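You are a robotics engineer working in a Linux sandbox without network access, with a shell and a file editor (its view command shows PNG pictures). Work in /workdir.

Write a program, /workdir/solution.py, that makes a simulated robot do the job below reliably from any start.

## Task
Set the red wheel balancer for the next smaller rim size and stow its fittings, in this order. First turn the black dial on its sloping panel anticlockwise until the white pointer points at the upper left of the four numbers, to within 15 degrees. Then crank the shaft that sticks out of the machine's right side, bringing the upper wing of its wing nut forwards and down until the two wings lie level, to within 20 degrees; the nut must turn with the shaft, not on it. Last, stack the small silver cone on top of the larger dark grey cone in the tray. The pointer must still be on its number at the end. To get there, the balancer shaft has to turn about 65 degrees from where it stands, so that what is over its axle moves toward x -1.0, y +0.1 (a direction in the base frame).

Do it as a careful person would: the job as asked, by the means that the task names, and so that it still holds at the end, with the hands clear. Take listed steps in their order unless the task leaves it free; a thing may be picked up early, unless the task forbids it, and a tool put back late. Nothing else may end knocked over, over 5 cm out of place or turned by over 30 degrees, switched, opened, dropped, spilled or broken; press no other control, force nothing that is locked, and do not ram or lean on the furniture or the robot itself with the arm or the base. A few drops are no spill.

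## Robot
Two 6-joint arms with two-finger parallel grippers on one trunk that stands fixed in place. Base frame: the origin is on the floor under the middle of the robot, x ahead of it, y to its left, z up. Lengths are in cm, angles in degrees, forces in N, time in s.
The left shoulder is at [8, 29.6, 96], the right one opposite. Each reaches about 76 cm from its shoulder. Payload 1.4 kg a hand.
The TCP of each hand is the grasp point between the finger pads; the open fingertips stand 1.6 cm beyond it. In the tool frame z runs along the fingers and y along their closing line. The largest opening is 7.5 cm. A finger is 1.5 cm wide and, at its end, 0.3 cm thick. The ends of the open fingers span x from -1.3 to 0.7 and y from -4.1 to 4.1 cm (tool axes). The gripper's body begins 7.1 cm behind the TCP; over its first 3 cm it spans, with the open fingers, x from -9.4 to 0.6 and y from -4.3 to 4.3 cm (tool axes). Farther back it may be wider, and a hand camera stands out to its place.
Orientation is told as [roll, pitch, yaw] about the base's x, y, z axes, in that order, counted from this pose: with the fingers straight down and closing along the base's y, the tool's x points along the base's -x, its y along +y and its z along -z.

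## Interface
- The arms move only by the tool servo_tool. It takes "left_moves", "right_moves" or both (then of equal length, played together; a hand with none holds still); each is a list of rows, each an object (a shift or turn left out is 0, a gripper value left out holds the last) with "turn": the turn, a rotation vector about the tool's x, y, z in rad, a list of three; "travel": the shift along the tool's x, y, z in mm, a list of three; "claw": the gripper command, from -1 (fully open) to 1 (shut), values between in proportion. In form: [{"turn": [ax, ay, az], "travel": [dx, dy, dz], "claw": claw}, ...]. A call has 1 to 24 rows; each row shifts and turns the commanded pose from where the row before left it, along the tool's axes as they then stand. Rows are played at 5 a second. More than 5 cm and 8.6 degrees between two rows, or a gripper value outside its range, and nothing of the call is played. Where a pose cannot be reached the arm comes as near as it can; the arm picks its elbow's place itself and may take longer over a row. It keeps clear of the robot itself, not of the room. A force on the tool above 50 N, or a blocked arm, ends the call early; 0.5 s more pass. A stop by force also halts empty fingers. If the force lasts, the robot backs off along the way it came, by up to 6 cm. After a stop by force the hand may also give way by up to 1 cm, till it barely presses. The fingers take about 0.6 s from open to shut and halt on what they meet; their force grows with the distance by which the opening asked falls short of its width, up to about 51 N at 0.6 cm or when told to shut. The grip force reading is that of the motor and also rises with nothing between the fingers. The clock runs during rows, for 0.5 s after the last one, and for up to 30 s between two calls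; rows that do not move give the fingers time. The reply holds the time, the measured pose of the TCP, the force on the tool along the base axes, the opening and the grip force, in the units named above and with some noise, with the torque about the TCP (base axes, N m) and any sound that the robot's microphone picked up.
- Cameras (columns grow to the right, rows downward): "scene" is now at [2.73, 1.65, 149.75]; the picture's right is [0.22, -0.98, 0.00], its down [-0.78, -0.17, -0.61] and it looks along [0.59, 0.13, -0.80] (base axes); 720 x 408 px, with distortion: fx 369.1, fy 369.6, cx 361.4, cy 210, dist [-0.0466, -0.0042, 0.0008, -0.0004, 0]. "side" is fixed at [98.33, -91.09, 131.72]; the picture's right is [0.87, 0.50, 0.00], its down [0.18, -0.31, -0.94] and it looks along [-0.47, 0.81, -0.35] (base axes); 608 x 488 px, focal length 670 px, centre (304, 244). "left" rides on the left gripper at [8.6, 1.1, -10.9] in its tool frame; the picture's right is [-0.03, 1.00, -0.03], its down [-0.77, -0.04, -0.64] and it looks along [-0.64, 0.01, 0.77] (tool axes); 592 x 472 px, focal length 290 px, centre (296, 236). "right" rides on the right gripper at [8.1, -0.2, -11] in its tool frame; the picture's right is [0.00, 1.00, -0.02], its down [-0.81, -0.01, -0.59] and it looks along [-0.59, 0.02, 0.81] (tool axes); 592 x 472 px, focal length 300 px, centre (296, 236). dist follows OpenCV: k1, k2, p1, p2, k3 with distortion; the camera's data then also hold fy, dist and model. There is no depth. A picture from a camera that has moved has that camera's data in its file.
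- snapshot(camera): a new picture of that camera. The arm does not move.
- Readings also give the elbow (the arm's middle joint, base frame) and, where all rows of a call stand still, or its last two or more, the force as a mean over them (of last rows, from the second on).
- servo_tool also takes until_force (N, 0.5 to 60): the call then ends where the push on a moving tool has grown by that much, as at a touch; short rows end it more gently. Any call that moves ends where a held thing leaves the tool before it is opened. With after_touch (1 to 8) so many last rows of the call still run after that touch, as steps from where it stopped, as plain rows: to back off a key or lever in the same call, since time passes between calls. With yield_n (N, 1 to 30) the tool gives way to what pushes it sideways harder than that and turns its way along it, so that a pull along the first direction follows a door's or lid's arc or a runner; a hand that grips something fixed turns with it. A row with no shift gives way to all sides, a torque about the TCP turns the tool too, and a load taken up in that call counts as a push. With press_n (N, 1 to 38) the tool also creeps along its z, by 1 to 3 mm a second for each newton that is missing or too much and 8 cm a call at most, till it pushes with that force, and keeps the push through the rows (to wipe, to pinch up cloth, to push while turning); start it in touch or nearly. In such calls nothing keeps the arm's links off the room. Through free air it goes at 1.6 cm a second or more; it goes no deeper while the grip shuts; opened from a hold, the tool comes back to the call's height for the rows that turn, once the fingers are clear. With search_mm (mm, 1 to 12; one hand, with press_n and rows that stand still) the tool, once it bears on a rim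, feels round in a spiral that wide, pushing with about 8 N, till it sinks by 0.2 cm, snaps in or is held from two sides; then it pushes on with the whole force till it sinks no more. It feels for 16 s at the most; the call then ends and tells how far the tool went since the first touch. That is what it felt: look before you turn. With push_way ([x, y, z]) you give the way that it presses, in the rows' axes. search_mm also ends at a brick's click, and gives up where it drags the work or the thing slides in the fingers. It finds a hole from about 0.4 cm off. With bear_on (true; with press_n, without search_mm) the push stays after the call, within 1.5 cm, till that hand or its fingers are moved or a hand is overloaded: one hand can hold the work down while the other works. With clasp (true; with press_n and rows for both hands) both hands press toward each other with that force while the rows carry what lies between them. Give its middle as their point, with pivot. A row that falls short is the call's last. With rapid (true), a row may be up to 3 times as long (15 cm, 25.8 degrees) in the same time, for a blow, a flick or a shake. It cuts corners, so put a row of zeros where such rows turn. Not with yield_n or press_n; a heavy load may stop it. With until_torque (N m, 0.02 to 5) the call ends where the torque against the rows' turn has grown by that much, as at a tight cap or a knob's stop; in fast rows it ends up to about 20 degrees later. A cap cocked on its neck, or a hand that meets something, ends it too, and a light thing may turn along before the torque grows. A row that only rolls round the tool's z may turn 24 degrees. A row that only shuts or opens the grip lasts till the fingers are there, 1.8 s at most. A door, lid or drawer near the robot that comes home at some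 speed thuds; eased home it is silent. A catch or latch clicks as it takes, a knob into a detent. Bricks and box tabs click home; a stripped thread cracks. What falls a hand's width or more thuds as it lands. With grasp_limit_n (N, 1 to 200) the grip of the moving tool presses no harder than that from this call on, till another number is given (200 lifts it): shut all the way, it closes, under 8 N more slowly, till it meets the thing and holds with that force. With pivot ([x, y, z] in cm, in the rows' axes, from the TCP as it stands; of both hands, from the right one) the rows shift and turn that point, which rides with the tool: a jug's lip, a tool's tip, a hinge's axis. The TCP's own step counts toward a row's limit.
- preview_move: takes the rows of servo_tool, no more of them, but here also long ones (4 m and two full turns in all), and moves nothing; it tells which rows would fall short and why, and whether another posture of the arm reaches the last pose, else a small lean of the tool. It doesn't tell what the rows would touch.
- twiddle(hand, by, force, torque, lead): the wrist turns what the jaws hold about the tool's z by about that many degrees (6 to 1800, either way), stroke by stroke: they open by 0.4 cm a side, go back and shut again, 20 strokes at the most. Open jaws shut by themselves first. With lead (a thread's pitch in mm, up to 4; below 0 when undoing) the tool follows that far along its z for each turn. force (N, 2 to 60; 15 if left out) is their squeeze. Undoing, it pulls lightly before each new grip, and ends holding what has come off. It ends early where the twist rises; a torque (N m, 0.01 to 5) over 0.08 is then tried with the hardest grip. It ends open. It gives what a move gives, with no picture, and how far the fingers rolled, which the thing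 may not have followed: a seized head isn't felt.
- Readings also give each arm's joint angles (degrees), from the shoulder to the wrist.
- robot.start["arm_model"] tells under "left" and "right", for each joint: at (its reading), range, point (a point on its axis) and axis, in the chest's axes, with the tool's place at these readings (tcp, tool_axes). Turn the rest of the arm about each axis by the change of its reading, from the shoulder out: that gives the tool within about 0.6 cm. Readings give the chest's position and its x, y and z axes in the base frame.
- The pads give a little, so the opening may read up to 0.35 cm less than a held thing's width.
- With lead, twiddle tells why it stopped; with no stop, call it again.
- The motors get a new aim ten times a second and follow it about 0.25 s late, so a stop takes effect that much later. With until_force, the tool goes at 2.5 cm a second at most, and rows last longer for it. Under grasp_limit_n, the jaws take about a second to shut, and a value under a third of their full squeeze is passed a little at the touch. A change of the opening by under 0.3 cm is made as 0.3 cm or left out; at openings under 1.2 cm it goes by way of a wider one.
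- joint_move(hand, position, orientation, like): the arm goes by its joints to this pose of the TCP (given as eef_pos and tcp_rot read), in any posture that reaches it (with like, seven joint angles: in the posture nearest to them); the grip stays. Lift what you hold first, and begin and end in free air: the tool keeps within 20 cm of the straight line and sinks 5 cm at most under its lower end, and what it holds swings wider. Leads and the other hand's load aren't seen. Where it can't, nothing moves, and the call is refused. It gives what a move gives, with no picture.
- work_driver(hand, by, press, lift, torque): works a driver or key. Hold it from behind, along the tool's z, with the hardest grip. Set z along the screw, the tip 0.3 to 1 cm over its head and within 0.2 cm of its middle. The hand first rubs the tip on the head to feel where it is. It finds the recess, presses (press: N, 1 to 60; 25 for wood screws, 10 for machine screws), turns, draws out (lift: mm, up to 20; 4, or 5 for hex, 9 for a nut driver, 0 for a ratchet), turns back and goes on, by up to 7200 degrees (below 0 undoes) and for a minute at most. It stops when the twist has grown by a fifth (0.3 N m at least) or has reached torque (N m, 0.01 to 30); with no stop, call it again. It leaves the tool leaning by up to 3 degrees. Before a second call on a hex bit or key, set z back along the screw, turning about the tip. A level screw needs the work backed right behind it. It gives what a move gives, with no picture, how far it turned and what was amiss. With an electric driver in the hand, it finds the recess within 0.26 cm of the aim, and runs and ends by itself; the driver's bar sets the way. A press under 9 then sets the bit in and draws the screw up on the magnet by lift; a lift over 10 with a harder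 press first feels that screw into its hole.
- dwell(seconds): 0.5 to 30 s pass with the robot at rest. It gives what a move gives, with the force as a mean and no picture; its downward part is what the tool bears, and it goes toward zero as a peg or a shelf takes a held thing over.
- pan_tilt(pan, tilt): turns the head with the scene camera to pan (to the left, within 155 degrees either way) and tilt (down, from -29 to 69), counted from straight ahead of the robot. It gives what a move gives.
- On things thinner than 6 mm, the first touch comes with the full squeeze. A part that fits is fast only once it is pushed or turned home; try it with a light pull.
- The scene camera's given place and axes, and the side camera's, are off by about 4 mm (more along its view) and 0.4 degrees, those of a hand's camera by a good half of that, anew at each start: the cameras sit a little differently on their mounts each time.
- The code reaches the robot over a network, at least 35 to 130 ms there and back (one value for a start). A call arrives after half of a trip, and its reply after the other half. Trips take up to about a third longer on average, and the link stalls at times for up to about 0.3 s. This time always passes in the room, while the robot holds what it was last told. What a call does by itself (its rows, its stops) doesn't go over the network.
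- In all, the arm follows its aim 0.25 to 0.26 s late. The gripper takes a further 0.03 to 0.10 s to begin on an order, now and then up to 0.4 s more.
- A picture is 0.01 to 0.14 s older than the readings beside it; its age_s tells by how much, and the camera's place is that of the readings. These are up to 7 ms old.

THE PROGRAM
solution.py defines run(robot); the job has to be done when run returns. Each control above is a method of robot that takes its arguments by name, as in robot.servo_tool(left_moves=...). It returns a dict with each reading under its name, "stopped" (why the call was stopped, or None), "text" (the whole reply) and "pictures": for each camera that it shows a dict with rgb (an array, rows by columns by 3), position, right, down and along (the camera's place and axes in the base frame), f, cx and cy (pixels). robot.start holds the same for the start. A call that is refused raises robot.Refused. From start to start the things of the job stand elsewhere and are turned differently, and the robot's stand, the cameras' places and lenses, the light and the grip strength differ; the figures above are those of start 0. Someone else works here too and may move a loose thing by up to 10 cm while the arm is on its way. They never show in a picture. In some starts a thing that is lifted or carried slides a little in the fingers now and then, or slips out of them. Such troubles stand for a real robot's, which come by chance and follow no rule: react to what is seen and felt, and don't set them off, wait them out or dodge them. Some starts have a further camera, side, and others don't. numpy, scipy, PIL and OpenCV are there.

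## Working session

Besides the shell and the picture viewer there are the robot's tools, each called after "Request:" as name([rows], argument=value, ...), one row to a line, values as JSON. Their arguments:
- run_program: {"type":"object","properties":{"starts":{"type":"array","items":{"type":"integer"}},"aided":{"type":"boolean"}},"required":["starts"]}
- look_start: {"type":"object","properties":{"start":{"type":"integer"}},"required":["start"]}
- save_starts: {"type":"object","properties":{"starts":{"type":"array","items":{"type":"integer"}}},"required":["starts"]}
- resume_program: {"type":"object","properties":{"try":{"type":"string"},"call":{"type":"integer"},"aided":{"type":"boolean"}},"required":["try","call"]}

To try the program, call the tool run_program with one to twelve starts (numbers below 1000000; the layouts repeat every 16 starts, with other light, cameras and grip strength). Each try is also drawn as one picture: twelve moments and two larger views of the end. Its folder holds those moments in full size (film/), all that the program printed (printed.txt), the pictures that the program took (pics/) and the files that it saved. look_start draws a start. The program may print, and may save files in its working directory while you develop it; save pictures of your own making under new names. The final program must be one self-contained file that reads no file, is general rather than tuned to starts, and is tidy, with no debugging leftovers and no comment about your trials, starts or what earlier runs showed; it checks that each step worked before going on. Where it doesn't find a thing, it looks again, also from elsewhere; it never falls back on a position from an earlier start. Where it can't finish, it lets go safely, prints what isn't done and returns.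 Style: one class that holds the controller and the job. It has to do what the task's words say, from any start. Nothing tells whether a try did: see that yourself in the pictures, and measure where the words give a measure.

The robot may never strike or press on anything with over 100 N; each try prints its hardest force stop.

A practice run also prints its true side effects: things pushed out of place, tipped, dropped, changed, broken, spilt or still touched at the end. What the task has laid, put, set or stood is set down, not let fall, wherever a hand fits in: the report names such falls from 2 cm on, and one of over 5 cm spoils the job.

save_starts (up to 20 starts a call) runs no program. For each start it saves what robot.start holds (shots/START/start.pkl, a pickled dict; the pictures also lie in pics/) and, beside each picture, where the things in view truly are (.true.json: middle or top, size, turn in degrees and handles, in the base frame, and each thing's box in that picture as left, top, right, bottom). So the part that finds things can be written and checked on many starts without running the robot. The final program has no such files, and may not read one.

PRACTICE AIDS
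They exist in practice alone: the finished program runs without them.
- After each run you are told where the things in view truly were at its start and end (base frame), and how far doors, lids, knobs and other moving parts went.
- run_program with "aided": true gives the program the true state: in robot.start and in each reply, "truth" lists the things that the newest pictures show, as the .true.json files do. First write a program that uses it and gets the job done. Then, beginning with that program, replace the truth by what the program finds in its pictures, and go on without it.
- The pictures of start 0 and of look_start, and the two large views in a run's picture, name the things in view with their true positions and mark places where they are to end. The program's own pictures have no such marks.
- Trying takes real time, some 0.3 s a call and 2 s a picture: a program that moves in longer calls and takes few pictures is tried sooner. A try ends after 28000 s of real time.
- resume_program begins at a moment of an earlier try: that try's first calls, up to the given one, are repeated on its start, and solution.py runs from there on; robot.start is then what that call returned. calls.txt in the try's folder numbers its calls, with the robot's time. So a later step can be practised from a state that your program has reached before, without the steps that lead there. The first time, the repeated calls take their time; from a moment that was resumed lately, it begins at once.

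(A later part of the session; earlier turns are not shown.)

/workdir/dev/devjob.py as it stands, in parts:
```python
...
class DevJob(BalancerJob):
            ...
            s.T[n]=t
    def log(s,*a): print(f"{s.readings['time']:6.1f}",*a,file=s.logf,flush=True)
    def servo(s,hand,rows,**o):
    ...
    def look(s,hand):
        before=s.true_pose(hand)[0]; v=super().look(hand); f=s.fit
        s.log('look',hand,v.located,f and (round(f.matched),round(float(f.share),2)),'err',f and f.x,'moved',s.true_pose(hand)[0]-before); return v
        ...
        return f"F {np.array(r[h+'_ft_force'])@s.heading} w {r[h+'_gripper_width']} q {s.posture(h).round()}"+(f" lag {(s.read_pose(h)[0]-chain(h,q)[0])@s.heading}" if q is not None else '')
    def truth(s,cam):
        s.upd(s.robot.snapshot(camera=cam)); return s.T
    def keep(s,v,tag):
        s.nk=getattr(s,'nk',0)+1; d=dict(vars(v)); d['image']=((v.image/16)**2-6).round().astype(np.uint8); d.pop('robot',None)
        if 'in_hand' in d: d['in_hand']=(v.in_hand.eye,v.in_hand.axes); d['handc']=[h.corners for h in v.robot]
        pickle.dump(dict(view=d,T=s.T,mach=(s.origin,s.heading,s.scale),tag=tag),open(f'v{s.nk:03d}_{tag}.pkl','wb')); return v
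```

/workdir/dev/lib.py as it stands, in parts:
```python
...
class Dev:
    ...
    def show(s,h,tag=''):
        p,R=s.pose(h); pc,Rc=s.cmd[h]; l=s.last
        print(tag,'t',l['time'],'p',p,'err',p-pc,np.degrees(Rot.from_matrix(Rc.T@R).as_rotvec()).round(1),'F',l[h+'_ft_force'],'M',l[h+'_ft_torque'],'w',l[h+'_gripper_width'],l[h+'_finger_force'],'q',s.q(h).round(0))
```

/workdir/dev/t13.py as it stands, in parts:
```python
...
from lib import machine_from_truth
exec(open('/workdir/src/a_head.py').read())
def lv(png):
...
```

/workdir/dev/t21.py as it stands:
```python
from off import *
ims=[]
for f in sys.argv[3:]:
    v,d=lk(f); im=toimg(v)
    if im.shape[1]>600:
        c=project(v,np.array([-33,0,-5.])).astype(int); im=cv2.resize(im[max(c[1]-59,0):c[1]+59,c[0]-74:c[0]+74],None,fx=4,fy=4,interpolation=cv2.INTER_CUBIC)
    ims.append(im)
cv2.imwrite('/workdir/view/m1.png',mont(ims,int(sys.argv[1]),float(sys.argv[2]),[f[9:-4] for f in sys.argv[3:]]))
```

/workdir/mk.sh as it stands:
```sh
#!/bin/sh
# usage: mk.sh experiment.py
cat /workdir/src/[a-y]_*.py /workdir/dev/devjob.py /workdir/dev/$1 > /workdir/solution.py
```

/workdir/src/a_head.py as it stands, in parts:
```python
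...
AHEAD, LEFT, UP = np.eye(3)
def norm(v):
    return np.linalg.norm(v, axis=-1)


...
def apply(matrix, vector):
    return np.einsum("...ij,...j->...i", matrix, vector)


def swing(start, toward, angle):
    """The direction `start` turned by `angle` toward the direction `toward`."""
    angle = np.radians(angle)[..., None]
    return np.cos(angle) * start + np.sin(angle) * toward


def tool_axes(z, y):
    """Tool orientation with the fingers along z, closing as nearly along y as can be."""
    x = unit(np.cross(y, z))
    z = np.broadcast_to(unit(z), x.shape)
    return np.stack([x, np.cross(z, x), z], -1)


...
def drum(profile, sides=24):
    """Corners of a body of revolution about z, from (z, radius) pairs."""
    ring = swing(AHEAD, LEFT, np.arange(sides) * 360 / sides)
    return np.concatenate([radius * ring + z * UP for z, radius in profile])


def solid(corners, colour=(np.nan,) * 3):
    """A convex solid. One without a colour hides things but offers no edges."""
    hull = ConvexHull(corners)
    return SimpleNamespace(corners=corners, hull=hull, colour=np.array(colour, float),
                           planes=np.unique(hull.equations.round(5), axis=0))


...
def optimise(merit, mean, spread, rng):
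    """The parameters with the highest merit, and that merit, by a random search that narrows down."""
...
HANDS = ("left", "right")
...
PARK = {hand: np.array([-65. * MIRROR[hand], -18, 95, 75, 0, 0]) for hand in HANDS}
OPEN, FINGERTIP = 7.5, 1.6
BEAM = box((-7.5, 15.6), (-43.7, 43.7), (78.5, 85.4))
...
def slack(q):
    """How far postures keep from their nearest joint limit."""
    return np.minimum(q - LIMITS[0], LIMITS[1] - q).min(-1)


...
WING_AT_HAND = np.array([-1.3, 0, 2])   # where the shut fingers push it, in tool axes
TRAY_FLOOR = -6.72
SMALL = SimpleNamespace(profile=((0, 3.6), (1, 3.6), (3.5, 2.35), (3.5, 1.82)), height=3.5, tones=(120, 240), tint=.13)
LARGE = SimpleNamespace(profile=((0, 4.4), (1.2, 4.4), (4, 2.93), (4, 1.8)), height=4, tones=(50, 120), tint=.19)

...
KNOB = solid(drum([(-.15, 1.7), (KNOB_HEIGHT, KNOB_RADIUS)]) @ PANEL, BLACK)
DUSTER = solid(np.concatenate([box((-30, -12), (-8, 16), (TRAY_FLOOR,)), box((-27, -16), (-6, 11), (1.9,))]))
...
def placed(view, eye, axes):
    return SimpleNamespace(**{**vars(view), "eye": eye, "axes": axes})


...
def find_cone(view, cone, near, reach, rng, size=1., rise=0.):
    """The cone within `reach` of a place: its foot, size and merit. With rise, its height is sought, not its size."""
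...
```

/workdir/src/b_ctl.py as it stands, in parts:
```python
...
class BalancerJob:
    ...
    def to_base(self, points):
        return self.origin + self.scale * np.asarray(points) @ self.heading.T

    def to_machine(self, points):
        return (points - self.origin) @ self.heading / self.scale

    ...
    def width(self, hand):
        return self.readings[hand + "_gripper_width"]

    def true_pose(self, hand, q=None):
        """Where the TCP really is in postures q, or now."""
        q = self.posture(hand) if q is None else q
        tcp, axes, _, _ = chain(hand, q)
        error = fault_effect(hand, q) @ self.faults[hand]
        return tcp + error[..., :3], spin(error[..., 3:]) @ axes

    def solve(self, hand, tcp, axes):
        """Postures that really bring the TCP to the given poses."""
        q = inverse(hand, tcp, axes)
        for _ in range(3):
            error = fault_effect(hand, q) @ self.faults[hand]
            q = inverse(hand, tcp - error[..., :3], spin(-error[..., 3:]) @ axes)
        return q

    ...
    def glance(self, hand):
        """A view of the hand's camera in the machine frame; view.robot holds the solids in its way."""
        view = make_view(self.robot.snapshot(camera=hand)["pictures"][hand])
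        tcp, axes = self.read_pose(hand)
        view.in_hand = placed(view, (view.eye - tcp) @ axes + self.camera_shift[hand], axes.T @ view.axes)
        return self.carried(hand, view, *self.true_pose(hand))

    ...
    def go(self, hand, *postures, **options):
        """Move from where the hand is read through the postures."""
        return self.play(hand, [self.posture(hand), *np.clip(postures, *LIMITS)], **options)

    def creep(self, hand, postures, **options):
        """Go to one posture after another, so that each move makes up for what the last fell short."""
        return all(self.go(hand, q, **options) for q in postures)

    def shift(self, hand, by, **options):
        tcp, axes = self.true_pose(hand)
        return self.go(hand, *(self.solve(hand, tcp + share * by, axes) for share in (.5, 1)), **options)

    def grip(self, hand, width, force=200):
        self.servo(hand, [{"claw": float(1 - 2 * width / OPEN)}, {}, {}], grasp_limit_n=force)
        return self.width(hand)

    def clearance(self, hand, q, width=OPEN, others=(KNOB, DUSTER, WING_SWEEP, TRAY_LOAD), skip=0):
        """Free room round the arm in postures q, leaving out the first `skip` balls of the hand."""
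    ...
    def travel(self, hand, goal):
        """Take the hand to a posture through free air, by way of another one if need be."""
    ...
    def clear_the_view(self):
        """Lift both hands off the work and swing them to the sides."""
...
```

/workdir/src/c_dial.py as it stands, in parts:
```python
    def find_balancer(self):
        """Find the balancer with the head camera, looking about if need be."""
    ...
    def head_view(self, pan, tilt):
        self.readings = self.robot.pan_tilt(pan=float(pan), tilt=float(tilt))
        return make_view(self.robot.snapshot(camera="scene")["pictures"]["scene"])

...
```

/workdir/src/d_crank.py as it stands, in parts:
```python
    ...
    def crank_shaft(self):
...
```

View /workdir/view/m1.png

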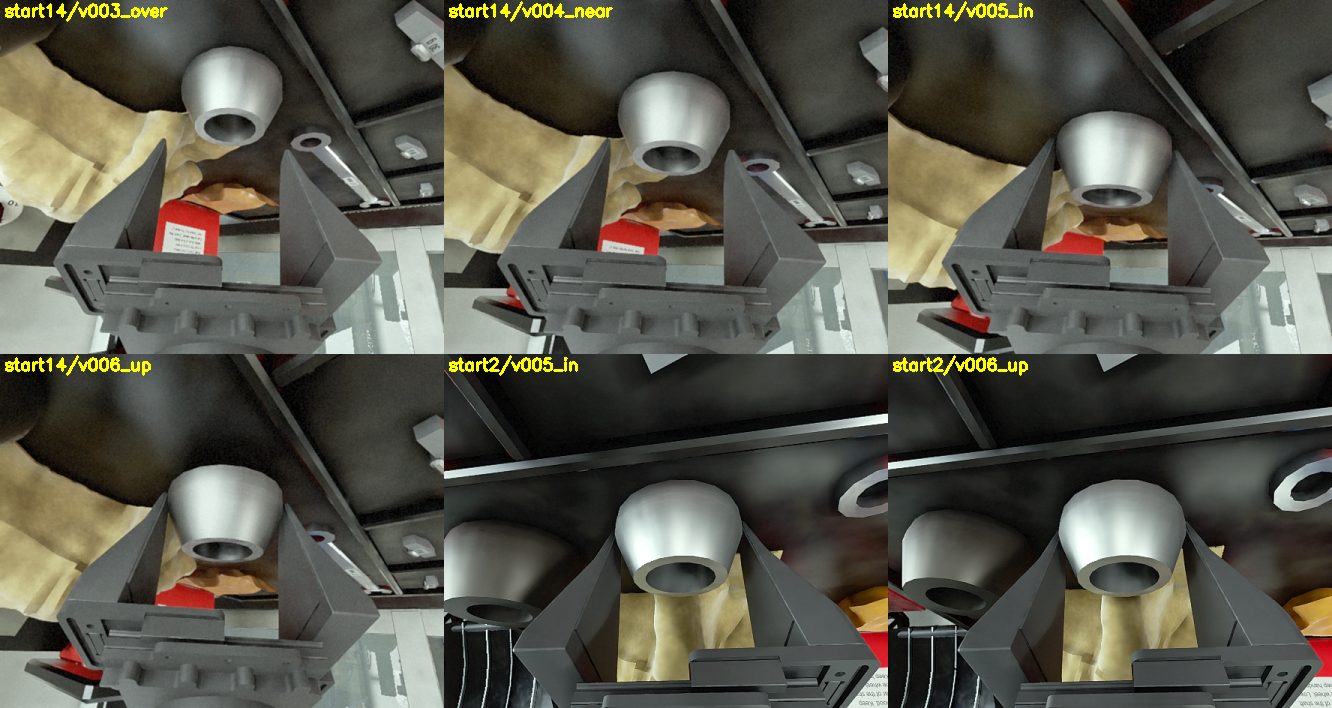

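```bash
cd /workdir && python - <<'E'
import json,glob,re
for d in sorted(glob.glob('shots/*'),key=lambda s:int(s.split('/')[1])):
    S=set()
    for f in glob.glob(d+'/pics/*.true.json'):
        J=json.load(open(f)); L=J if isinstance(J,list) else J.get('things',J)
        for t in L:
            if t['name']=='centring cone': S.add(tuple(t['size']))
    S=sorted(S); print(d[6:],int(d[6:])%16,[(s[0],s[2]) for s in S], round(S[-1][0]/S[0][0],3),end=' | ')
E
```

```text
0 0 [(6.6, 3.2), (8.1, 3.7)] 1.227 | 1 1 [(6.7, 3.3), (8.2, 3.7)] 1.224 | 2 2 [(7.5, 3.6), (9.1, 4.2)] 1.213 | 3 3 [(7.3, 3.5), (8.9, 4.0)] 1.219 | 4 4 [(7.3, 3.6), (8.9, 4.1)] 1.219 | 5 5 [(7.5, 3.6), (9.1, 4.1)] 1.213 | 6 6 [(7.1, 3.4), (8.6, 3.9)] 1.211 | 7 7 [(7.1, 3.5), (8.7, 4.0)] 1.225 | 8 8 [(7.3, 3.6), (9.0, 4.1)] 1.233 | 9 9 [(6.5, 3.2), (7.9, 3.6)] 1.215 | 10 10 [(6.7, 3.2), (8.2, 3.7)] 1.224 | 11 11 [(7.3, 3.5), (8.9, 4.0)] 1.219 | 12 12 [(7.1, 3.4), (8.7, 3.9)] 1.225 | 13 13 [(6.7, 3.2), (8.2, 3.7)] 1.224 | 14 14 [(7.6, 3.7), (9.3, 4.2)] 1.224 | 15 15 [(6.6, 3.2), (8.1, 3.7)] 1.227 | 16 0 [(6.6, 3.2), (8.1, 3.7)] 1.227 | 17 1 [(6.7, 3.3), (8.2, 3.7)] 1.224 | 18 2 [(7.5, 3.6), (9.1, 4.2)] 1.213 | 19 3 [(7.3, 3.5), (8.9, 4.0)] 1.219 | 20 4 [(7.3, 3.6), (8.9, 4.1)] 1.219 | 24 8 [(7.3, 3.6), (9.0, 4.1)] 1.233 | 35 3 [(7.3, 3.5), (8.9, 4.0)] 1.219 | 36 4 [(7.3, 3.6), (8.9, 4.1)] 1.219 | 40 8 [(7.3, 3.6), (9.0, 4.1)] 1.233 | 100003 3 [(7.3, 3.5), (8.9, 4.0)] 1.219 | 100004 4 [(7.3, 3.6), (8.9, 4.1)] 1.219 | 100008 8 [(7.3, 3.6), (9.0, 4.1)] 1.233 | 
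```

```bash
cd /workdir && cat > src/e_cone.py <<'E'

    # The cones. The small one's flank slopes too much to be held, so the
    # fingertips go down to the tray and take its low, straight foot.

    def cone_posture(self, plan, foot, rise=0):
        """Posture that holds the small cone with its foot `rise` over the given place (machine frame)."""
        axes = self.heading @ plan.axes
        return self.solve(plan.hand, self.to_base(foot) + rise * UP - apply(axes, plan.foot), axes)

    def held_foot(self, plan):
        """Where the foot of a cone between the fingers is now."""
        tcp, axes = self.true_pose(plan.hand)
        return self.to_machine(tcp + axes @ plan.foot)

    def plan_stack(self, hand, small, large, turn):
        """The best tool axes for this hand to move the small cone, and where its foot then is in the hand."""
        def plan(x):
            closing = swing(LEFT, -AHEAD, x[..., 0])
            axes = tool_axes(swing(-UP, np.cross(closing, UP), x[..., 1]), closing)
            return SimpleNamespace(hand=hand, axes=axes, foot=FINGERTIP * UP - .6 * np.abs(axes[..., 2:, 0]) * axes[..., 2, :])

        def merit(x):
            q = np.array([self.cone_posture(plan(x), foot, rise) for foot, rise in ((small, 0), (small, 8), (large, 4), (large, 9))])
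            room = self.clearance(hand, q, OPEN, [DUSTER, KNOB, solid(drum(LARGE.profile) + large)], skip=4).min(0)
            tips_room = np.min([norm(small + side * plan(x).axes[..., 1] - large) for side in (-4, 4)], 0) - 5
            self.note = (room[0], slack(q).min(0)[0], *x[0], q[0, 0], q[3, 0])  # DEV
            return (np.minimum(room, 1.5) + np.minimum(tips_room, 1) + np.minimum(slack(q).min(0), 18) / 4
                    - ((x[..., 1] - 14) / 14) ** 2 - ((x[..., 0] - turn) / 50) ** 2)

        x, value = optimise(merit, [turn, 20], [40, 10], self.rng)
        return SimpleNamespace(**vars(plan(x)), merit=value)

    def tray_view(self, aside=0):
        middle = self.to_base(TRAY_MIDDLE)
        view = self.head_view(np.degrees(np.arctan2(middle[1], middle[0])) + aside, 53)
        view.robot = [solid(self.to_machine(BEAM))]
        return placed(view, self.to_machine(view.eye), self.heading.T @ view.axes)

    def find_cones(self):
        """Both cones as the head camera sees them."""
        for aside, reach in ((0, 20), (-20, 20), (20, 40)):
            view = self.tray_view(aside)
            self.keep(view, 'head')  # DEV
            small, large = (find_cone(view, cone, TRAY_MIDDLE, reach, self.rng) for cone in (SMALL, LARGE))
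            self.log('head', small, large)  # DEV
            if small.merit > .5 and large.merit > .4:
                return small, large
        raise RuntimeError("the cones were not found")

    def lower(self, plan, foot, rise):
        """Lower the hand from `rise` over this place till it bears on something."""
        lightest = np.inf
        for rise in np.arange(rise, -1.6, -.5):
            before = self.held_foot(plan)[2]
            free = self.go(plan.hand, self.cone_posture(plan, foot, rise), step=.5)
            push = self.readings[plan.hand + "_ft_force"][2]
            lightest = min(lightest, push)
            self.log('  lower', round(rise, 1), push, self.held_foot(plan) - foot)  # DEV
            if not free or (push > lightest + 5 and self.held_foot(plan)[2] > before - .25):
                break

    def carry(self, plan, foot):
        """Take the hand straight to this place in short moves; False if it was stopped or lost its load."""
        start = self.held_foot(plan)
        way = np.linspace(start, foot, 3 + int(norm((foot - start) * [.5, .5, .8])))[1:]
        return self.creep(plan.hand, self.cone_posture(plan, way), step=1)

    def pick_cone(self, plan, cone):
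        """Take the small cone by its foot. Returns it as last seen, or None if it isn't held."""
        hand = plan.hand
        for rises, reach in (((8, 6, 5), 3), ((4, 3.2, 2.6), 1.5)):
            self.creep(hand, [self.cone_posture(plan, cone.foot, rise) for rise in rises])
            cone = find_cone(self.look(hand), SMALL, cone.foot, reach, self.rng)
            self.log('over', cone)  # DEV
            if cone.merit < .5:
                return None
        for last in (False, True):
            self.lower(plan, cone.foot, 2)
            # The fingertips now mark the tray's height, which fixes the cone's distance from the camera.
            cone = find_cone(self.glance(hand), SMALL, self.held_foot(plan), 2, self.rng, cone.size)
            self.log('down', cone, cone.foot - self.held_foot(plan), 'dia', cone.size * 7.2 * self.scale)  # DEV
            if cone.merit < .5:
                return None
            if last or norm(cone.foot - self.held_foot(plan)) < .6:
                break
            self.carry(plan, self.held_foot(plan) + 2 * UP)
            self.carry(plan, cone.foot + 2.5 * UP)
        return cone if self.grip(hand, 0, 40) > 2 * SMALL.profile[0][1] * cone.size * self.scale - 1 else None

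    def stack_offset(self, plan, size, reach):
        """The shift that would bring the held cone onto the large one; None if either doesn't show."""
        view = self.glance(plan.hand)
        self.keep(view, 'stack')  # DEV
        top = LARGE.height * size * UP
        small = find_cone(view, SMALL, self.held_foot(plan), 1.2, self.rng, size, .6)
        view.robot.append(solid(small.foot + size * drum(SMALL.profile)))
        large = find_cone(view, LARGE, small.foot - top - .4 * UP, reach, self.rng, size, .9)
        self.log('offset', large.foot + top - small.foot, small.foot - self.held_foot(plan), round(small.merit, 2), round(large.merit, 2), 'true', self.true_offset())  # DEV
        return large.foot + top - small.foot if small.merit > .5 and large.merit > .33 else None

    def place_cone(self, plan, small, large):
        """Set the held cone down on the large one, or back in its place if that isn't found."""
        clear = (LARGE.height * small.size + .8) * UP
        if not (self.carry(plan, small.foot + clear) and self.carry(plan, np.append(large.foot[:2], small.foot[2]) + clear)):
            return
        offset = self.stack_offset(plan, small.size, 3)
        if offset is None:
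            if self.carry(plan, small.foot + clear) and self.carry(plan, small.foot + 1.5 * UP):
                self.lower(plan, small.foot, 1)
            return
        for _ in range(3):
            seat = self.held_foot(plan) + offset
            if not self.carry(plan, seat + .8 * UP):
                return
            self.lower(plan, seat, .5)
            offset = self.stack_offset(plan, small.size, 2)
            if offset is None or norm(offset[:2]) < .5:
                return
            offset[2] = 0
            
    def stack_cones(self):
        for turn in (0,):
            small, large = self.find_cones()
            plan = max((self.plan_stack(hand, small.foot, large.foot, turn) for hand in HANDS), key=lambda option: option.merit)
            hand = plan.hand
            self.grip(hand, OPEN)
            self.travel(hand, self.cone_posture(plan, small.foot, 13))
            self.look(hand)
            plan = self.plan_stack(hand, small.foot, large.foot, turn)
            small = self.pick_cone(plan, small)
            self.log('picked', self.width(hand))  # DEV
            if small:
                self.place_cone(plan, small, large)
            self.grip(hand, OPEN)
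            self.carry(plan, self.held_foot(plan) + 4 * UP)
            self.shift(hand, 5 * UP)
            self.travel(hand, PARK[hand])
        self.keep(self.tray_view(), 'end')  # DEV
        self.log('end', self.true_offset())  # DEV
E
python - <<'E'
import re
s=open('/workdir/src/a_head.py').read()
s=s.replace("TRAY_FLOOR = -6.72\n","TRAY_FLOOR = -6.72\nTRAY_MIDDLE = np.array([-32, 3, TRAY_FLOOR])\n")
open('/workdir/src/a_head.py','w').write(s)
s=open('/workdir/dev/devjob.py').read()
s=s.replace("    def truth(s,cam):","""    def true_offset(s):
        if 'big' not in s.T or 'small' not in s.T: return ''
        a,b=s.T['small'],s.T['big']; d=np.array(b['centre'])-a['centre']; d[2]+=(a['size'][2]+b['size'][2])/2
        return d@s.heading/s.scale,a['tilt']
    def truth(s,cam):""")
s=s.replace("""def log(s,*a): print(f"{s.readings['time']:6.1f}",*a,""","""def log(s,*a): print(f"{s.readings['time']:6.1f}",*[f"<{x.foot} s{x.size:.2f} m{x.merit:.2f}>" if hasattr(x,'foot') else round(float(x),2) if isinstance(x,(float,np.floating)) else x for x in a],""")
open('/workdir/dev/devjob.py','w').write(s)
E
cat > dev/x4.py <<'E'
def run(robot):
    j=DevJob(robot); j.clear_the_view(); j.find_balancer()
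    try: j.crank_shaft()
    except RuntimeError as e: print(e)
    j.stack_cones()
E
./mk.sh x4.py
```

```text
(no output)
```

Request:
run_program(starts=[14,7,4,9], aided=true)

```text
start 14: the program ran to its end; ended at 120 s after 89 calls; force stops 0; side effects: none; picture: runs/020_start14/film.png
truly, at the start (base frame, cm): rim size dial middle [68.1, -37.3, 95.9], turned to 160.0 degrees (shut 0.0, open 240.0); balancer shaft middle [22.9, -42.1, 72.5], turned to 25.0 degrees (shut 0.0, open 360.0); centring cone middle [49.9, -6.1, 89.8], turned -138.0 degrees; centring cone middle [41.5, -19.6, 90.2], turned 119.0 degrees; wheel weight middle [34.4, -7.4, 88.4], turned 74.0 degrees; wheel weight middle [55.9, 12.7, 88.4], turned -122.0 degrees; wheel weight middle [44.1, 4.7, 88.4], turned -118.0 degrees; wheel weight middle [67.2, 23.4, 88.4], turned -140.0 degrees; crumpled duster middle [57.1, -19.3, 91.0], its own corners [[57.5, -4.0, 88.1], [42.3, -22.6, 88.0], [56.9, -34.0, 88.1], [71.3, -15.3, 88.1]], 51% lying open; balancer wing nut middle [14.9, -49.3, 72.5], turned to 0.0 degrees (shut 0.0, open 180.0); spanner middle [65.4, 11.3, 88.3], turned -136.0 degrees; balancer start button middle [58.9, -43.8, 94.1], slid to -0.0 (shut 0.0, open 0.6); balancer calibrate button middle [62.5, -47.7, 98.9], slid to -0.0 (shut 0.0, open 0.6)
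truly, at the end (base frame, cm): rim size dial middle [68.1, -37.3, 95.9], turned to 160.0 degrees (shut 0.0, open 240.0); balancer shaft middle [22.9, -42.1, 72.5], turned to 25.0 degrees (shut 0.0, open 360.0); centring cone middle [40.7, -19.4, 94.1], turned -137.0 degrees; centring cone middle [41.5, -19.6, 90.1], turned 119.0 degrees; balancer wing nut middle [14.9, -49.3, 72.5], turned to 0.0 degrees (shut 0.0, open 180.0)
truly, parts that move: rim size dial turns from 0 (shut) to 240 (open) degrees: 160 at the start, 160 to 160 on the way, 160 at the end; balancer shaft turns from 0 (shut) to 360 (open) degrees: 25 at the start, 25 to 25 on the way, 25 at the end; balancer wing nut turns from 0 (shut) to 180 (open) degrees: 0 at the start, 0 to 0 on the way, 0 at the end; balancer start button slides from 0 (shut) to 6 (open) mm: -0 at the start, -0 to -0 on the way, -0 at the end; balancer calibrate button slides from 0 (shut) to 6 (open) mm: -0 at the start, -0 to -0 on the way, -0 at the end
the wing nut cannot be seen

start 7: the program ran to its end; ended at 127 s after 93 calls; force stops 0; side effects: none; picture: runs/020_start7/film.png
truly, at the start (base frame, cm): rim size dial middle [77.9, -4.3, 95.7], turned to 160.0 degrees (shut 0.0, open 240.0); balancer shaft middle [34.9, -15.7, 72.8], turned to 25.0 degrees (shut 0.0, open 360.0); centring cone middle [55.7, 23.2, 89.7], turned -129.0 degrees; centring cone middle [47.1, 9.7, 89.9], turned 69.0 degrees; wheel weight middle [39.2, 20.5, 88.3], turned -98.0 degrees; wheel weight middle [48.6, 30.0, 88.4], turned -115.0 degrees; balancer wing nut middle [28.2, -23.9, 72.8], turned to 0.0 degrees (shut 0.0, open 180.0); wheel weight middle [59.4, 43.0, 88.3], turned -124.0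 degrees; balancer start button middle [70.0, -12.0, 93.9], slid to -0.0 (shut 0.0, open 0.6); balancer calibrate button middle [74.1, -15.3, 98.7], slid to -0.0 (shut 0.0, open 0.6); crumpled duster middle [65.0, 11.6, 90.9], its own corners [[62.8, 26.4, 88.0], [51.3, 6.4, 88.1], [67.9, -2.3, 89.5], [78.1, 17.8, 88.0]], 53% lying open; spanner middle [68.5, 42.8, 88.3], turned -125.0 degrees; wheel weight middle [67.4, 55.2, 88.3], turned -124.0 degrees
truly, at the end (base frame, cm): rim size dial middle [77.9, -4.3, 95.7], turned to 160.0 degrees (shut 0.0, open 240.0); balancer shaft middle [34.9, -15.7, 72.8], turned to 86.2 degrees (shut 0.0, open 360.0); centring cone middle [47.2, 9.5, 93.6], turned -129.0 degrees; centring cone middle [47.1, 9.7, 89.9], turned 69.0 degrees; wheel weight middle [39.2, 20.5, 88.3], turned -98.0 degrees; wheel weight middle [48.6, 30.0, 88.4], turned -115.0 degrees
truly, parts that move: rim size dial turns from 0 (shut) to 240 (open) degrees: 160 at the start, 160 to 160 on the way, 160 at the end; balancer shaft turns from 0 (shut) to 360 (open) degrees: 25 at the start, 25 to 86.2 on the way, 86.2 at the end; balancer wing nut turns from 0 (shut) to 180 (open) degrees: 0 at the start, 0 to 0.1 on the way, 0.1 at the end; balancer start button slides from 0 (shut) to 6 (open) mm: -0 at the start, -0 to -0 on the way, -0 at the end; balancer calibrate button slides from 0 (shut) to 6 (open) mm: -0 at the start, -0 to -0 on the way, -0 at the end

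start 4: the program ran to its end; ended at 154 s after 116 calls; force stops 0; side effects: none; picture: runs/020_start4/film.png
truly, at the start (base frame, cm): rim size dial middle [76.0, -15.6, 95.1], turned to 160.0 degrees (shut 0.0, open 240.0); balancer shaft middle [32.0, -24.9, 72.0], turned to 25.0 degrees (shut 0.0, open 360.0); centring cone middle [55.0, 13.2, 89.0], turned -132.0 degrees; centring cone middle [46.2, 1.7, 89.3], turned -10.0 degrees; wheel weight middle [48.8, 23.0, 87.7], turned -108.0 degrees; wheel weight middle [59.3, 33.1, 87.7], turned -121.0 degrees; wheel weight middle [38.3, 9.7, 87.9], turned -103.0 degrees; balancer wing nut middle [24.9, -32.8, 72.0], turned to 0.0 degrees (shut 0.0, open 180.0); spanner middle [68.2, 32.1, 87.6], turned -132.0 degrees; balancer start button middle [67.6, -22.9, 93.3], slid to -0.0 (shut 0.0, open 0.6); wheel weight middle [68.2, 43.9, 87.9], turned -137.0 degrees; balancer calibrate button middle [71.6, -26.4, 98.1], slid to -0.0 (shut 0.0, open 0.6); crumpled duster middle [63.7, 1.0, 90.6], its own corners [[61.9, 16.0, 87.4], [49.9, -2.7, 87.4], [67.1, -13.4, 88.7], [77.0, 6.5, 87.4]], 50% lying open; weights bag middle [80.0, 17.6, 88.7]
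truly, at the end (base frame, cm): rim size dial middle [76.0, -15.6, 95.1], turned to 160.0 degrees (shut 0.0, open 240.0); balancer shaft middle [32.0, -24.9, 72.0], turned to 39.1 degrees (shut 0.0, open 360.0); centring cone middle [46.5, 1.3, 93.1], turned -133.0 degrees; centring cone middle [46.2, 1.7, 89.3], turned -10.0 degrees; balancer wing nut middle [24.9, -32.8, 72.0], turned to 0.1 degrees (shut 0.0, open 180.0)
truly, parts that move: rim size dial turns from 0 (shut) to 240 (open) degrees: 160 at the start, 160 to 160 on the way, 160 at the end; balancer shaft turns from 0 (shut) to 360 (open) degrees: 25 at the start, 25 to 39.4 on the way, 39.1 at the end; balancer wing nut turns from 0 (shut) to 180 (open) degrees: 0 at the start, 0 to 0.1 on the way, 0.1 at the end; balancer start button slides from 0 (shut) to 6 (open) mm: -0 at the start, -0 to -0 on the way, -0 at the end; balancer calibrate button slides from 0 (shut) to 6 (open) mm: -0 at the start, -0 to -0 on the way, -0 at the end
the wings stay 58 degrees from level and are not forced

start 9: the program ran to its end; ended at 161 s after 112 calls; force stops 0; side effects: none; picture: runs/020_start9/film.png
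truly, at the start (base frame, cm): rim size dial middle [77.2, -0.1, 84.7], turned to 160.0 degrees (shut 0.0, open 240.0); balancer shaft middle [37.4, -2.7, 64.2], turned to 25.0 degrees (shut 0.0, open 360.0); centring cone middle [62.4, 27.9, 79.3], turned -140.0 degrees; centring cone middle [55.4, 20.4, 79.5], turned 143.0 degrees; wheel weight middle [47.3, 26.8, 78.1], turned -109.0 degrees; balancer wing nut middle [30.1, -8.7, 64.2], turned to 0.0 degrees (shut 0.0, open 180.0); wheel weight middle [57.0, 36.2, 78.1], turned -120.0 degrees; crumpled duster middle [68.5, 16.2, 80.4], its own corners [[68.4, 30.0, 77.9], [55.6, 14.8, 77.9], [68.6, 3.4, 79.0], [81.3, 19.0, 77.8]], 52% lying open
truly, at the end (base frame, cm): rim size dial middle [77.2, -0.1, 84.7], turned to 160.0 degrees (shut 0.0, open 240.0); balancer shaft middle [37.4, -2.7, 64.2], turned to 86.6 degrees (shut 0.0, open 360.0); centring cone middle [55.7, 20.1, 82.9], turned -140.0 degrees; centring cone middle [55.4, 20.4, 79.5], turned 143.0 degrees; balancer hood middle [59.3, -54.9, 110.9], turned to -0.0 degrees (shut 58.0, open 0.0)
truly, parts that move: rim size dial turns from 0 (shut) to 240 (open) degrees: 160 at the start, 160 to 160 on the way, 160 at the end; balancer shaft turns from 0 (shut) to 360 (open) degrees: 25 at the start, 25 to 86.6 on the way, 86.6 at the end; balancer wing nut turns from 0 (shut) to 180 (open) degrees: 0 at the start, 0 to 0.1 on the way, 0.1 at the end; balancer hood turns from 58 (shut) to 0 (open) degrees: -0 at the start, -0 to -0 on the way, -0 at the end; balancer calibrate button slides from 0 (shut) to 6 (open) mm: -0 at the start, -0 to -0 on the way, -0 at the end; balancer start button slides from 0 (shut) to 6 (open) mm: -0 at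 the start, -0 to -0 on the way, -0 at the end
```

```bash
cd /workdir && for s in 14 4; do echo "#### $s"; cut -c1-190 runs/020_start$s/log.txt | sed 's/q \[[^]]*\]//; s/err \[[^]]*\]//; s/array//g' ; done; for s in 7 9; do echo "#### $s"; cut -c1-190 runs/020_start$s/log.txt | sed 's/q \[[^]]*\]//; s/err \[[^]]*\]//; s/array//g' | grep -v -e push -e lower; done
```

```text
#### 14
  29.2 look right False (56, 0.8)  moved [ 0.  -0.1  0.1]
  29.2 plan [ 1.7 10.1 -4.2] 7.0
  31.1   >> right hand out of reach, approached as far as the arm can: row 2 (row 2: joint 4 at its end (1 is at the shoulder); short by 0.6 cm and 2.0 degrees)
  32.2 look right False (46, 0.67)  moved [0. 0. 0.]
wing None
  32.2 wing None (25.0, 0.0)
  34.3 look right False None err None moved [0. 0. 0.]
wing (([25.,  0.,  0.]), 0, np.float64(0.0))
  34.3 wing None (25.0, 0.0)
  36.7 look right False (48, 0.68)  moved [0. 0. 0.]
wing None
  36.7 wing None (25.0, 0.0)
  38.5 head <[-34.9   7.   -6.7] s1.02 m0.65> <[-30.6  -7.6  -6.7] s0.97 m0.55>
  50.3   >> right hand out of reach, approached as far as the arm can: row 11 (row 11: joint 4 at its end (1 is at the shoulder); short by 0.6 cm and 1.0 degrees)
  50.3 look right True (254, 0.83)  moved [0.4 1.9 1.4]
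  55.0 look right True (77, 0.88)  moved [-0.5 -0.5  0.2]
  55.0 over <[-34.8   7.3  -6.7] s0.99 m0.79>
  58.3 look right False (46, 0.72)  moved [ 0.  0. -0.]
  58.3 over <[-34.8   7.   -6.7] s0.97 m0.80>
  59.5   lower 2.0 1.1 [-0.1 -0.2  1. ]
  60.4   lower 1.5 0.4 [0.  0.1 1.6]
  61.6   lower 1.0 0.5 [0.  0.1 1.5]
  62.7   lower 0.5 2.5 [-0.   0.   0.9]
  63.9   lower 0.0 1.1 [ 0.1 -0.   0.5]
  65.2   lower -0.5 2.0 [ 0.1  0.1 -0.5]
  66.4   lower -1.0 3.7 [ 0.1  0.1 -0.6]
  67.5   lower -1.5 6.0 [ 0.1  0.1 -0.6]
  67.5 down <[-34.1   8.3  -7.3] s0.97 m0.56> [0.6 1.2 0. ] dia 7.14
  74.7   lower 2.0 0.3 [0.1 0.  2.2]
  75.8   lower 1.5 2.5 [0.3 0.  1.8]
  77.2   lower 1.0 3.1 [ 0.4 -0.   1.1]
  78.3   lower 0.5 1.8 [ 0.1 -0.2  0.4]
  79.3   lower 0.0 5.3 [ 0.1 -0.1  0.1]
  80.5   lower -0.5 7.5 [ 0.1 -0.1  0.1]
  80.5 down <[-34.7   7.5  -7.2] s1.02 m0.69> [-0.6 -0.7  0. ] dia 7.51
  82.4 picked 7.33
  99.3 offset [0.6 0.5 0.6] [-0.6 -0.6 -0. ] 0.65 0.33 true (([ 1.5,  1.1, -0.8]), 0)
 103.5   lower 0.5 -5.4 [ 0.1 -0.2  0.6]
 104.7   lower 0.0 -2.5 [0.2 0.2 0.4]
 105.8   lower -0.5 -1.2 [ 0.1  0.1 -0.4]
 107.0   lower -1.0 -2.1 [ 0.1  0.1 -0.8]
 108.1   lower -1.5 -1.4 [ 0.1  0.1 -1.4]
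 108.1 offset [ 0.7  0.5 -0.1] [-0.6 -0.7 -0. ] 0.65 0.32 true (([ 0.7,  0.5, -0. ]), 0)
 120.0 end (([ 0.7,  0.4, -0. ]), 1)
#### 4
  29.4 look right True (115, 0.8)  moved [ 0.5 -0.3  0.8]
  29.4 plan [ 1.9 11.2 -6.4] 7.0
  32.8 look right True (86, 0.78)  moved [-0.1  0.   0. ]
wing (([27.2,  4.9,  3.8]), 105, np.float64(0.55))
  32.8 wing 27.15 (25.0, 0.0)
  36.2 look right True (67, 0.81)  moved [-0.1  0.  -0. ]
  37.9   push 17 25.0 F [ 3.1 -0.8  0.8] w 0.0  lag [-0.   0.1 -0.1]
  39.0   push 22 25.1 F [ 2.9  1.  -1.7] w 0.0  lag [-0.1 -0.  -0.2]
  40.0   push 26 26.6 F [ 3.3 -0.1 -2.4] w 0.0  lag [ 0.2 -0.1 -0.1]
  41.1   push 30 30.6 F [ 4.  -0.2 -1.5] w 0.0  lag [ 0.1 -0.1 -0. ]
  42.3   push 35 35.0 F [ 3.   0.  -1.1] w 0.0  lag [ 0.1 -0.1  0. ]
  43.5   push 39 39.2 F [ 3.9 -1.6 -0.7] w 0.0  lag [ 0.  -0.1  0.1]
  44.6   push 43 39.2 F [ 4.  -1.3  0.5] w 0.0  lag [ 0.3 -0.2  0.2]
  45.8   push 48 39.3 F [ 9.2 -2.2  6.4] w 0.0  lag [ 0.7 -0.1  0.6]
  47.1   push 52 39.4 F [13.  -1.4 17.2] w 0.02  lag [ 0.8 -0.2  0.9]
  50.7 look right True (71, 0.71)  moved [-0. -0. -0.]
wing (([31.9, -9.5,  1.2]), 83, np.float64(0.5))
  50.7 wing 31.92 (39.2, 0.1)
  54.1 look right True (60, 0.78)  moved [-0. -0. -0.]
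  55.7   push 22 39.1 F [-0.1 -1.1  1.9] w 0.0  lag [ 0.  -0.1  0.1]
  56.9   push 26 39.1 F [ 2.2  1.3 -2.2] w 0.0  lag [-0.3 -0.1 -0.3]
  57.9   push 31 39.1 F [ 2.7 -0.2 -0.9] w 0.0  lag [0.  0.1 0.1]
  59.0   push 35 39.1 F [ 2.8  1.1 -1.1] w 0.0  lag [ 0.1  0.  -0.1]
  60.3   push 39 39.2 F [ 3.6 -0.3 -0.4] w 0.0  lag [ 0.2 -0.1  0. ]
  61.5   push 44 39.2 F [ 3.1 -1.1  0.2] w 0.0  lag [ 0.4 -0.2  0.1]
  62.6   push 48 39.3 F [ 5.6 -1.9  6.2] w 0.0  lag [ 0.8 -0.2  0.4]
  64.0   push 52 39.3 F [10.8 -1.2 15.2] w 0.0  lag [ 0.9 -0.2  0.8]
  67.5 look right True (73, 0.69)  moved [-0.  0. -0.]
wing (([32.2, -9. ,  1.1]), 85, np.float64(0.51))
  67.5 wing 32.15 (39.2, 0.1)
  71.0 look right True (61, 0.75)  moved [-0. -0. -0.]
  72.8   push 22 39.1 F [ 0.6 -1.6  1.5] w 0.0  lag [ 0.1  0.  -0. ]
  73.9   push 26 39.1 F [ 2.9 -0.9 -1.4] w 0.0  lag [-0.3 -0.1 -0.2]
  74.9   push 31 39.1 F [ 2.2  1.7 -1.6] w 0.0  lag [-0.1  0.1 -0. ]
  75.8   push 35 39.1 F [ 3.1  0.3 -2.5] w 0.0  lag [-0.   0.1  0. ]
  77.0   push 39 39.2 F [ 3.   0.4 -0.7] w 0.0  lag [0.3 0.  0.1]
  78.2   push 44 39.2 F [ 4.8 -0.7  1.7] w 0.0  lag [ 0.4 -0.2  0.1]
  79.3   push 48 39.2 F [ 8.2 -1.4  6.8] w 0.0  lag [ 0.8 -0.2  0.4]
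  80.7   push 52 39.3 F [10.9 -1.1 13.9] w 0.0  lag [ 0.9 -0.3  0.8]
  84.2 look right True (77, 0.72)  moved [0. 0. 0.]
wing (([32. , -8. ,  1.3]), 77, np.float64(0.46))
  84.2 wing 32.04 (39.1, 0.1)
  90.6 head <[-35.    7.1  -6.7] s0.97 m0.73> <[-33.8  -7.1  -6.7] s1.00 m0.59>
  98.6 look left True (143, 0.84)  moved [ 0.1 -0.1  1.1]
 102.8 look left False None err None moved [-0.   0.  -0.1]
 102.8 over <[-34.7   7.1  -6.7] s0.97 m0.78>
 105.9 look left False None err None moved [-0.  0. -0.]
 105.9 over <[-34.9   7.1  -6.7] s0.96 m0.80>
 107.1   lower 2.0 2.1 [-0.1 -0.1  1.3]
 108.1   lower 1.5 0.5 [-0.  -0.   1.3]
 109.0   lower 1.0 0.9 [-0.  -0.   1.1]
 110.2   lower 0.5 1.8 [0.1 0.  0.6]
 111.4   lower 0.0 0.0 [-0.  -0.  -0.1]
 112.3   lower -0.5 3.6 [ 0.  -0.  -0.3]
 113.5   lower -1.0 4.7 [ 0.   0.  -0.3]
 114.8   lower -1.5 5.1 [ 0.   0.  -0.4]
 114.8 down <[-34.7   7.1  -7.1] s0.98 m0.66> [0.2 0.1 0. ] dia 7.19
 116.3 picked 7.16
 132.7 offset [ 0.1 -0.  -0.9] [ 0.2 -0.1  0.1] 0.69 0.37 true (([ 0.1, -0. , -0.4]), 1)
 135.8   lower 0.5 -2.3 [ 0.1 -0.   0.9]
 136.9   lower 0.0 0.8 [ 0.6 -0.   0.4]
 138.3   lower -0.5 1.5 [0.5 0.  0.4]
 139.6   lower -1.0 5.4 [0.5 0.  0.3]
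 139.6 offset [-0.1 -0.  -0.4] [ 0.1 -0.1  0.1] 0.67 0.4 true (([-0.5,  0.1,  0. ]), 0)
 153.5 end (([-0.5,  0.1,  0. ]), 0)
#### 7
  28.9 look right True (152, 0.84)  moved [0.5 0.2 0.3]
  28.9 plan [ 3.  11.2 -6.3] 9.5
  32.1 look right True (125, 0.79)  moved [-0.1  0.1 -0. ]
wing (([29. ,  5.1,  3.7]), 98, np.float64(0.62))
  32.1 wing 29.01 (25.0, 0.0)
  35.6 look right True (78, 0.73)  moved [ 0.2 -0.2 -0.1]
  59.7 look right True (92, 0.87)  moved [ 0.  -0.1 -0.1]
wing (([85.5,  6.9,  4.6]), 78, np.float64(0.48))
  59.7 wing 85.45 (86.2, 0.1)
  66.0 head <[-35.1   7.3  -6.7] s0.95 m0.72> <[-32.9  -8.5  -6.7] s0.94 m0.50>
  73.3 look left True (104, 0.79)  moved [ 1.  -0.4  0.4]
  77.8 look left False None err None moved [-0.1  0.  -0. ]
  77.8 over <[-34.7   7.2  -6.7] s0.96 m0.77>
  80.9 look left False None err None moved [-0.  0. -0.]
  80.9 over <[-34.7   6.9  -6.7] s0.95 m0.74>
  88.7 down <[-34.6   6.9  -6.9] s0.95 m0.65> [-0. -0.  0.] dia 6.96
  90.1 picked 6.97
 106.5 offset [ 0.3 -0.3 -0.3] [-0.1  0.   0.1] 0.68 0.36 true (([ 0.2, -0.2, -0.3]), 1)
 113.3 offset [-0.1  0.  -0.7] [-0.2  0.   0.1] 0.68 0.32 true (([-0.2,  0.1,  0. ]), 0)
 127.3 end (([-0.2,  0.1,  0. ]), 0)
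#### 9
  34.1 look right True (174, 0.85)  moved [ 0.7 -0.7  0.9]
  34.1 plan [ 3.9 40.1 -6.5] 9.5
  37.7 look right True (143, 0.77)  moved [-0.  -0.  -0.1]
wing (([24.8, -2.1, -1.6]), 83, np.float64(0.65))
  37.7 wing 24.83 (25.0, 0.0)
  41.8 look right True (119, 0.82)  moved [ 0.2 -0.  -0.1]
  68.6 look right True (154, 0.82)  moved [ 0.1 -0.1 -0.1]
wing (([87.1, -0.8, -1.4]), 52, np.float64(0.46))
  68.6 wing 87.12 (86.6, 0.1)
  77.2 head <[-34.9   7.4  -6.7] s0.93 m0.77> <[-33.4  -4.1  -6.7] s1.01 m0.61>
  85.1 look left True (151, 0.68)  moved [-0.2 -0.6  0.9]
  89.7 look left False (54, 0.94)  moved [ 0.  0. -0.]
  89.7 over <[-35.5   7.1  -6.7] s0.97 m0.77>
  93.0 look left False (39, 0.91)  moved [ 0.  0. -0.]
  93.0 over <[-35.6   7.1  -6.7] s0.96 m0.79>
 103.7 down <[-35.2   7.1  -7.2] s0.98 m0.73> [0.4 0.1 0. ] dia 6.42
 105.7 picked 6.23
 120.8 offset [-0.8 -0.5  0.1] [ 0.3  0.1 -0. ] 0.67 0.35 true (([-0.5, -0.3, -0.4]), 1)
 129.7 offset [ 0.7  0.5 -1.3] [0.2 0.  0. ] 0.67 0.35 true (([-0.4, -0.1, -0.1]), 1)
 138.5 offset [-1.3 -1.1 -0.2] [ 0.1  0.1 -0. ] 0.67 0.39 true (([-1.5, -1.1, -0.1]), 1)
 147.1 offset [-0.9 -0.5  0.4] [ 0.3  0.1 -0. ] 0.66 0.33 true (([-0.5, -0. , -0. ]), 0)
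 161.1 end (([-0.5, -0. , -0. ]), 0)
```

```bash
cd /workdir && cat dev/t17.py dev/t20.py; python dev/t21.py 3 0.7 runs/020_start14/v*wing.pkl runs/020_start4/v*wing.pkl
```

```text
from off import *
ims=[]
for f in sys.argv[1:]:
    v,d=lk(f); im=toimg(v); a=d['T']['balancer shaft']['now']
    e=outline(BALANCER+wings(a)+v.robot,v.eye,6/300); ims.append(dots(im,project(v,e[0])))
    o,H,s=d['mach']; print(a,o+s*H@wing_point(a,11.9))
cv2.imwrite('/workdir/view/m1.png',mont(ims,3,.95))
from off import *
import os
rng=np.random.default_rng(0)
for f in sorted(glob.glob(sys.argv[1])):
    v,d=lk(f); open('log.txt','w').close(); r=[wing_angle(v,g,rng) for g in (25,88)]
    print(f[-26:],d['T']['balancer shaft']['now'],[x and round(x) for x in r],open('log.txt').read().replace('\n',' ').replace('np.float64','').replace('array','').replace('wing ',''))
os.remove('log.txt')
```

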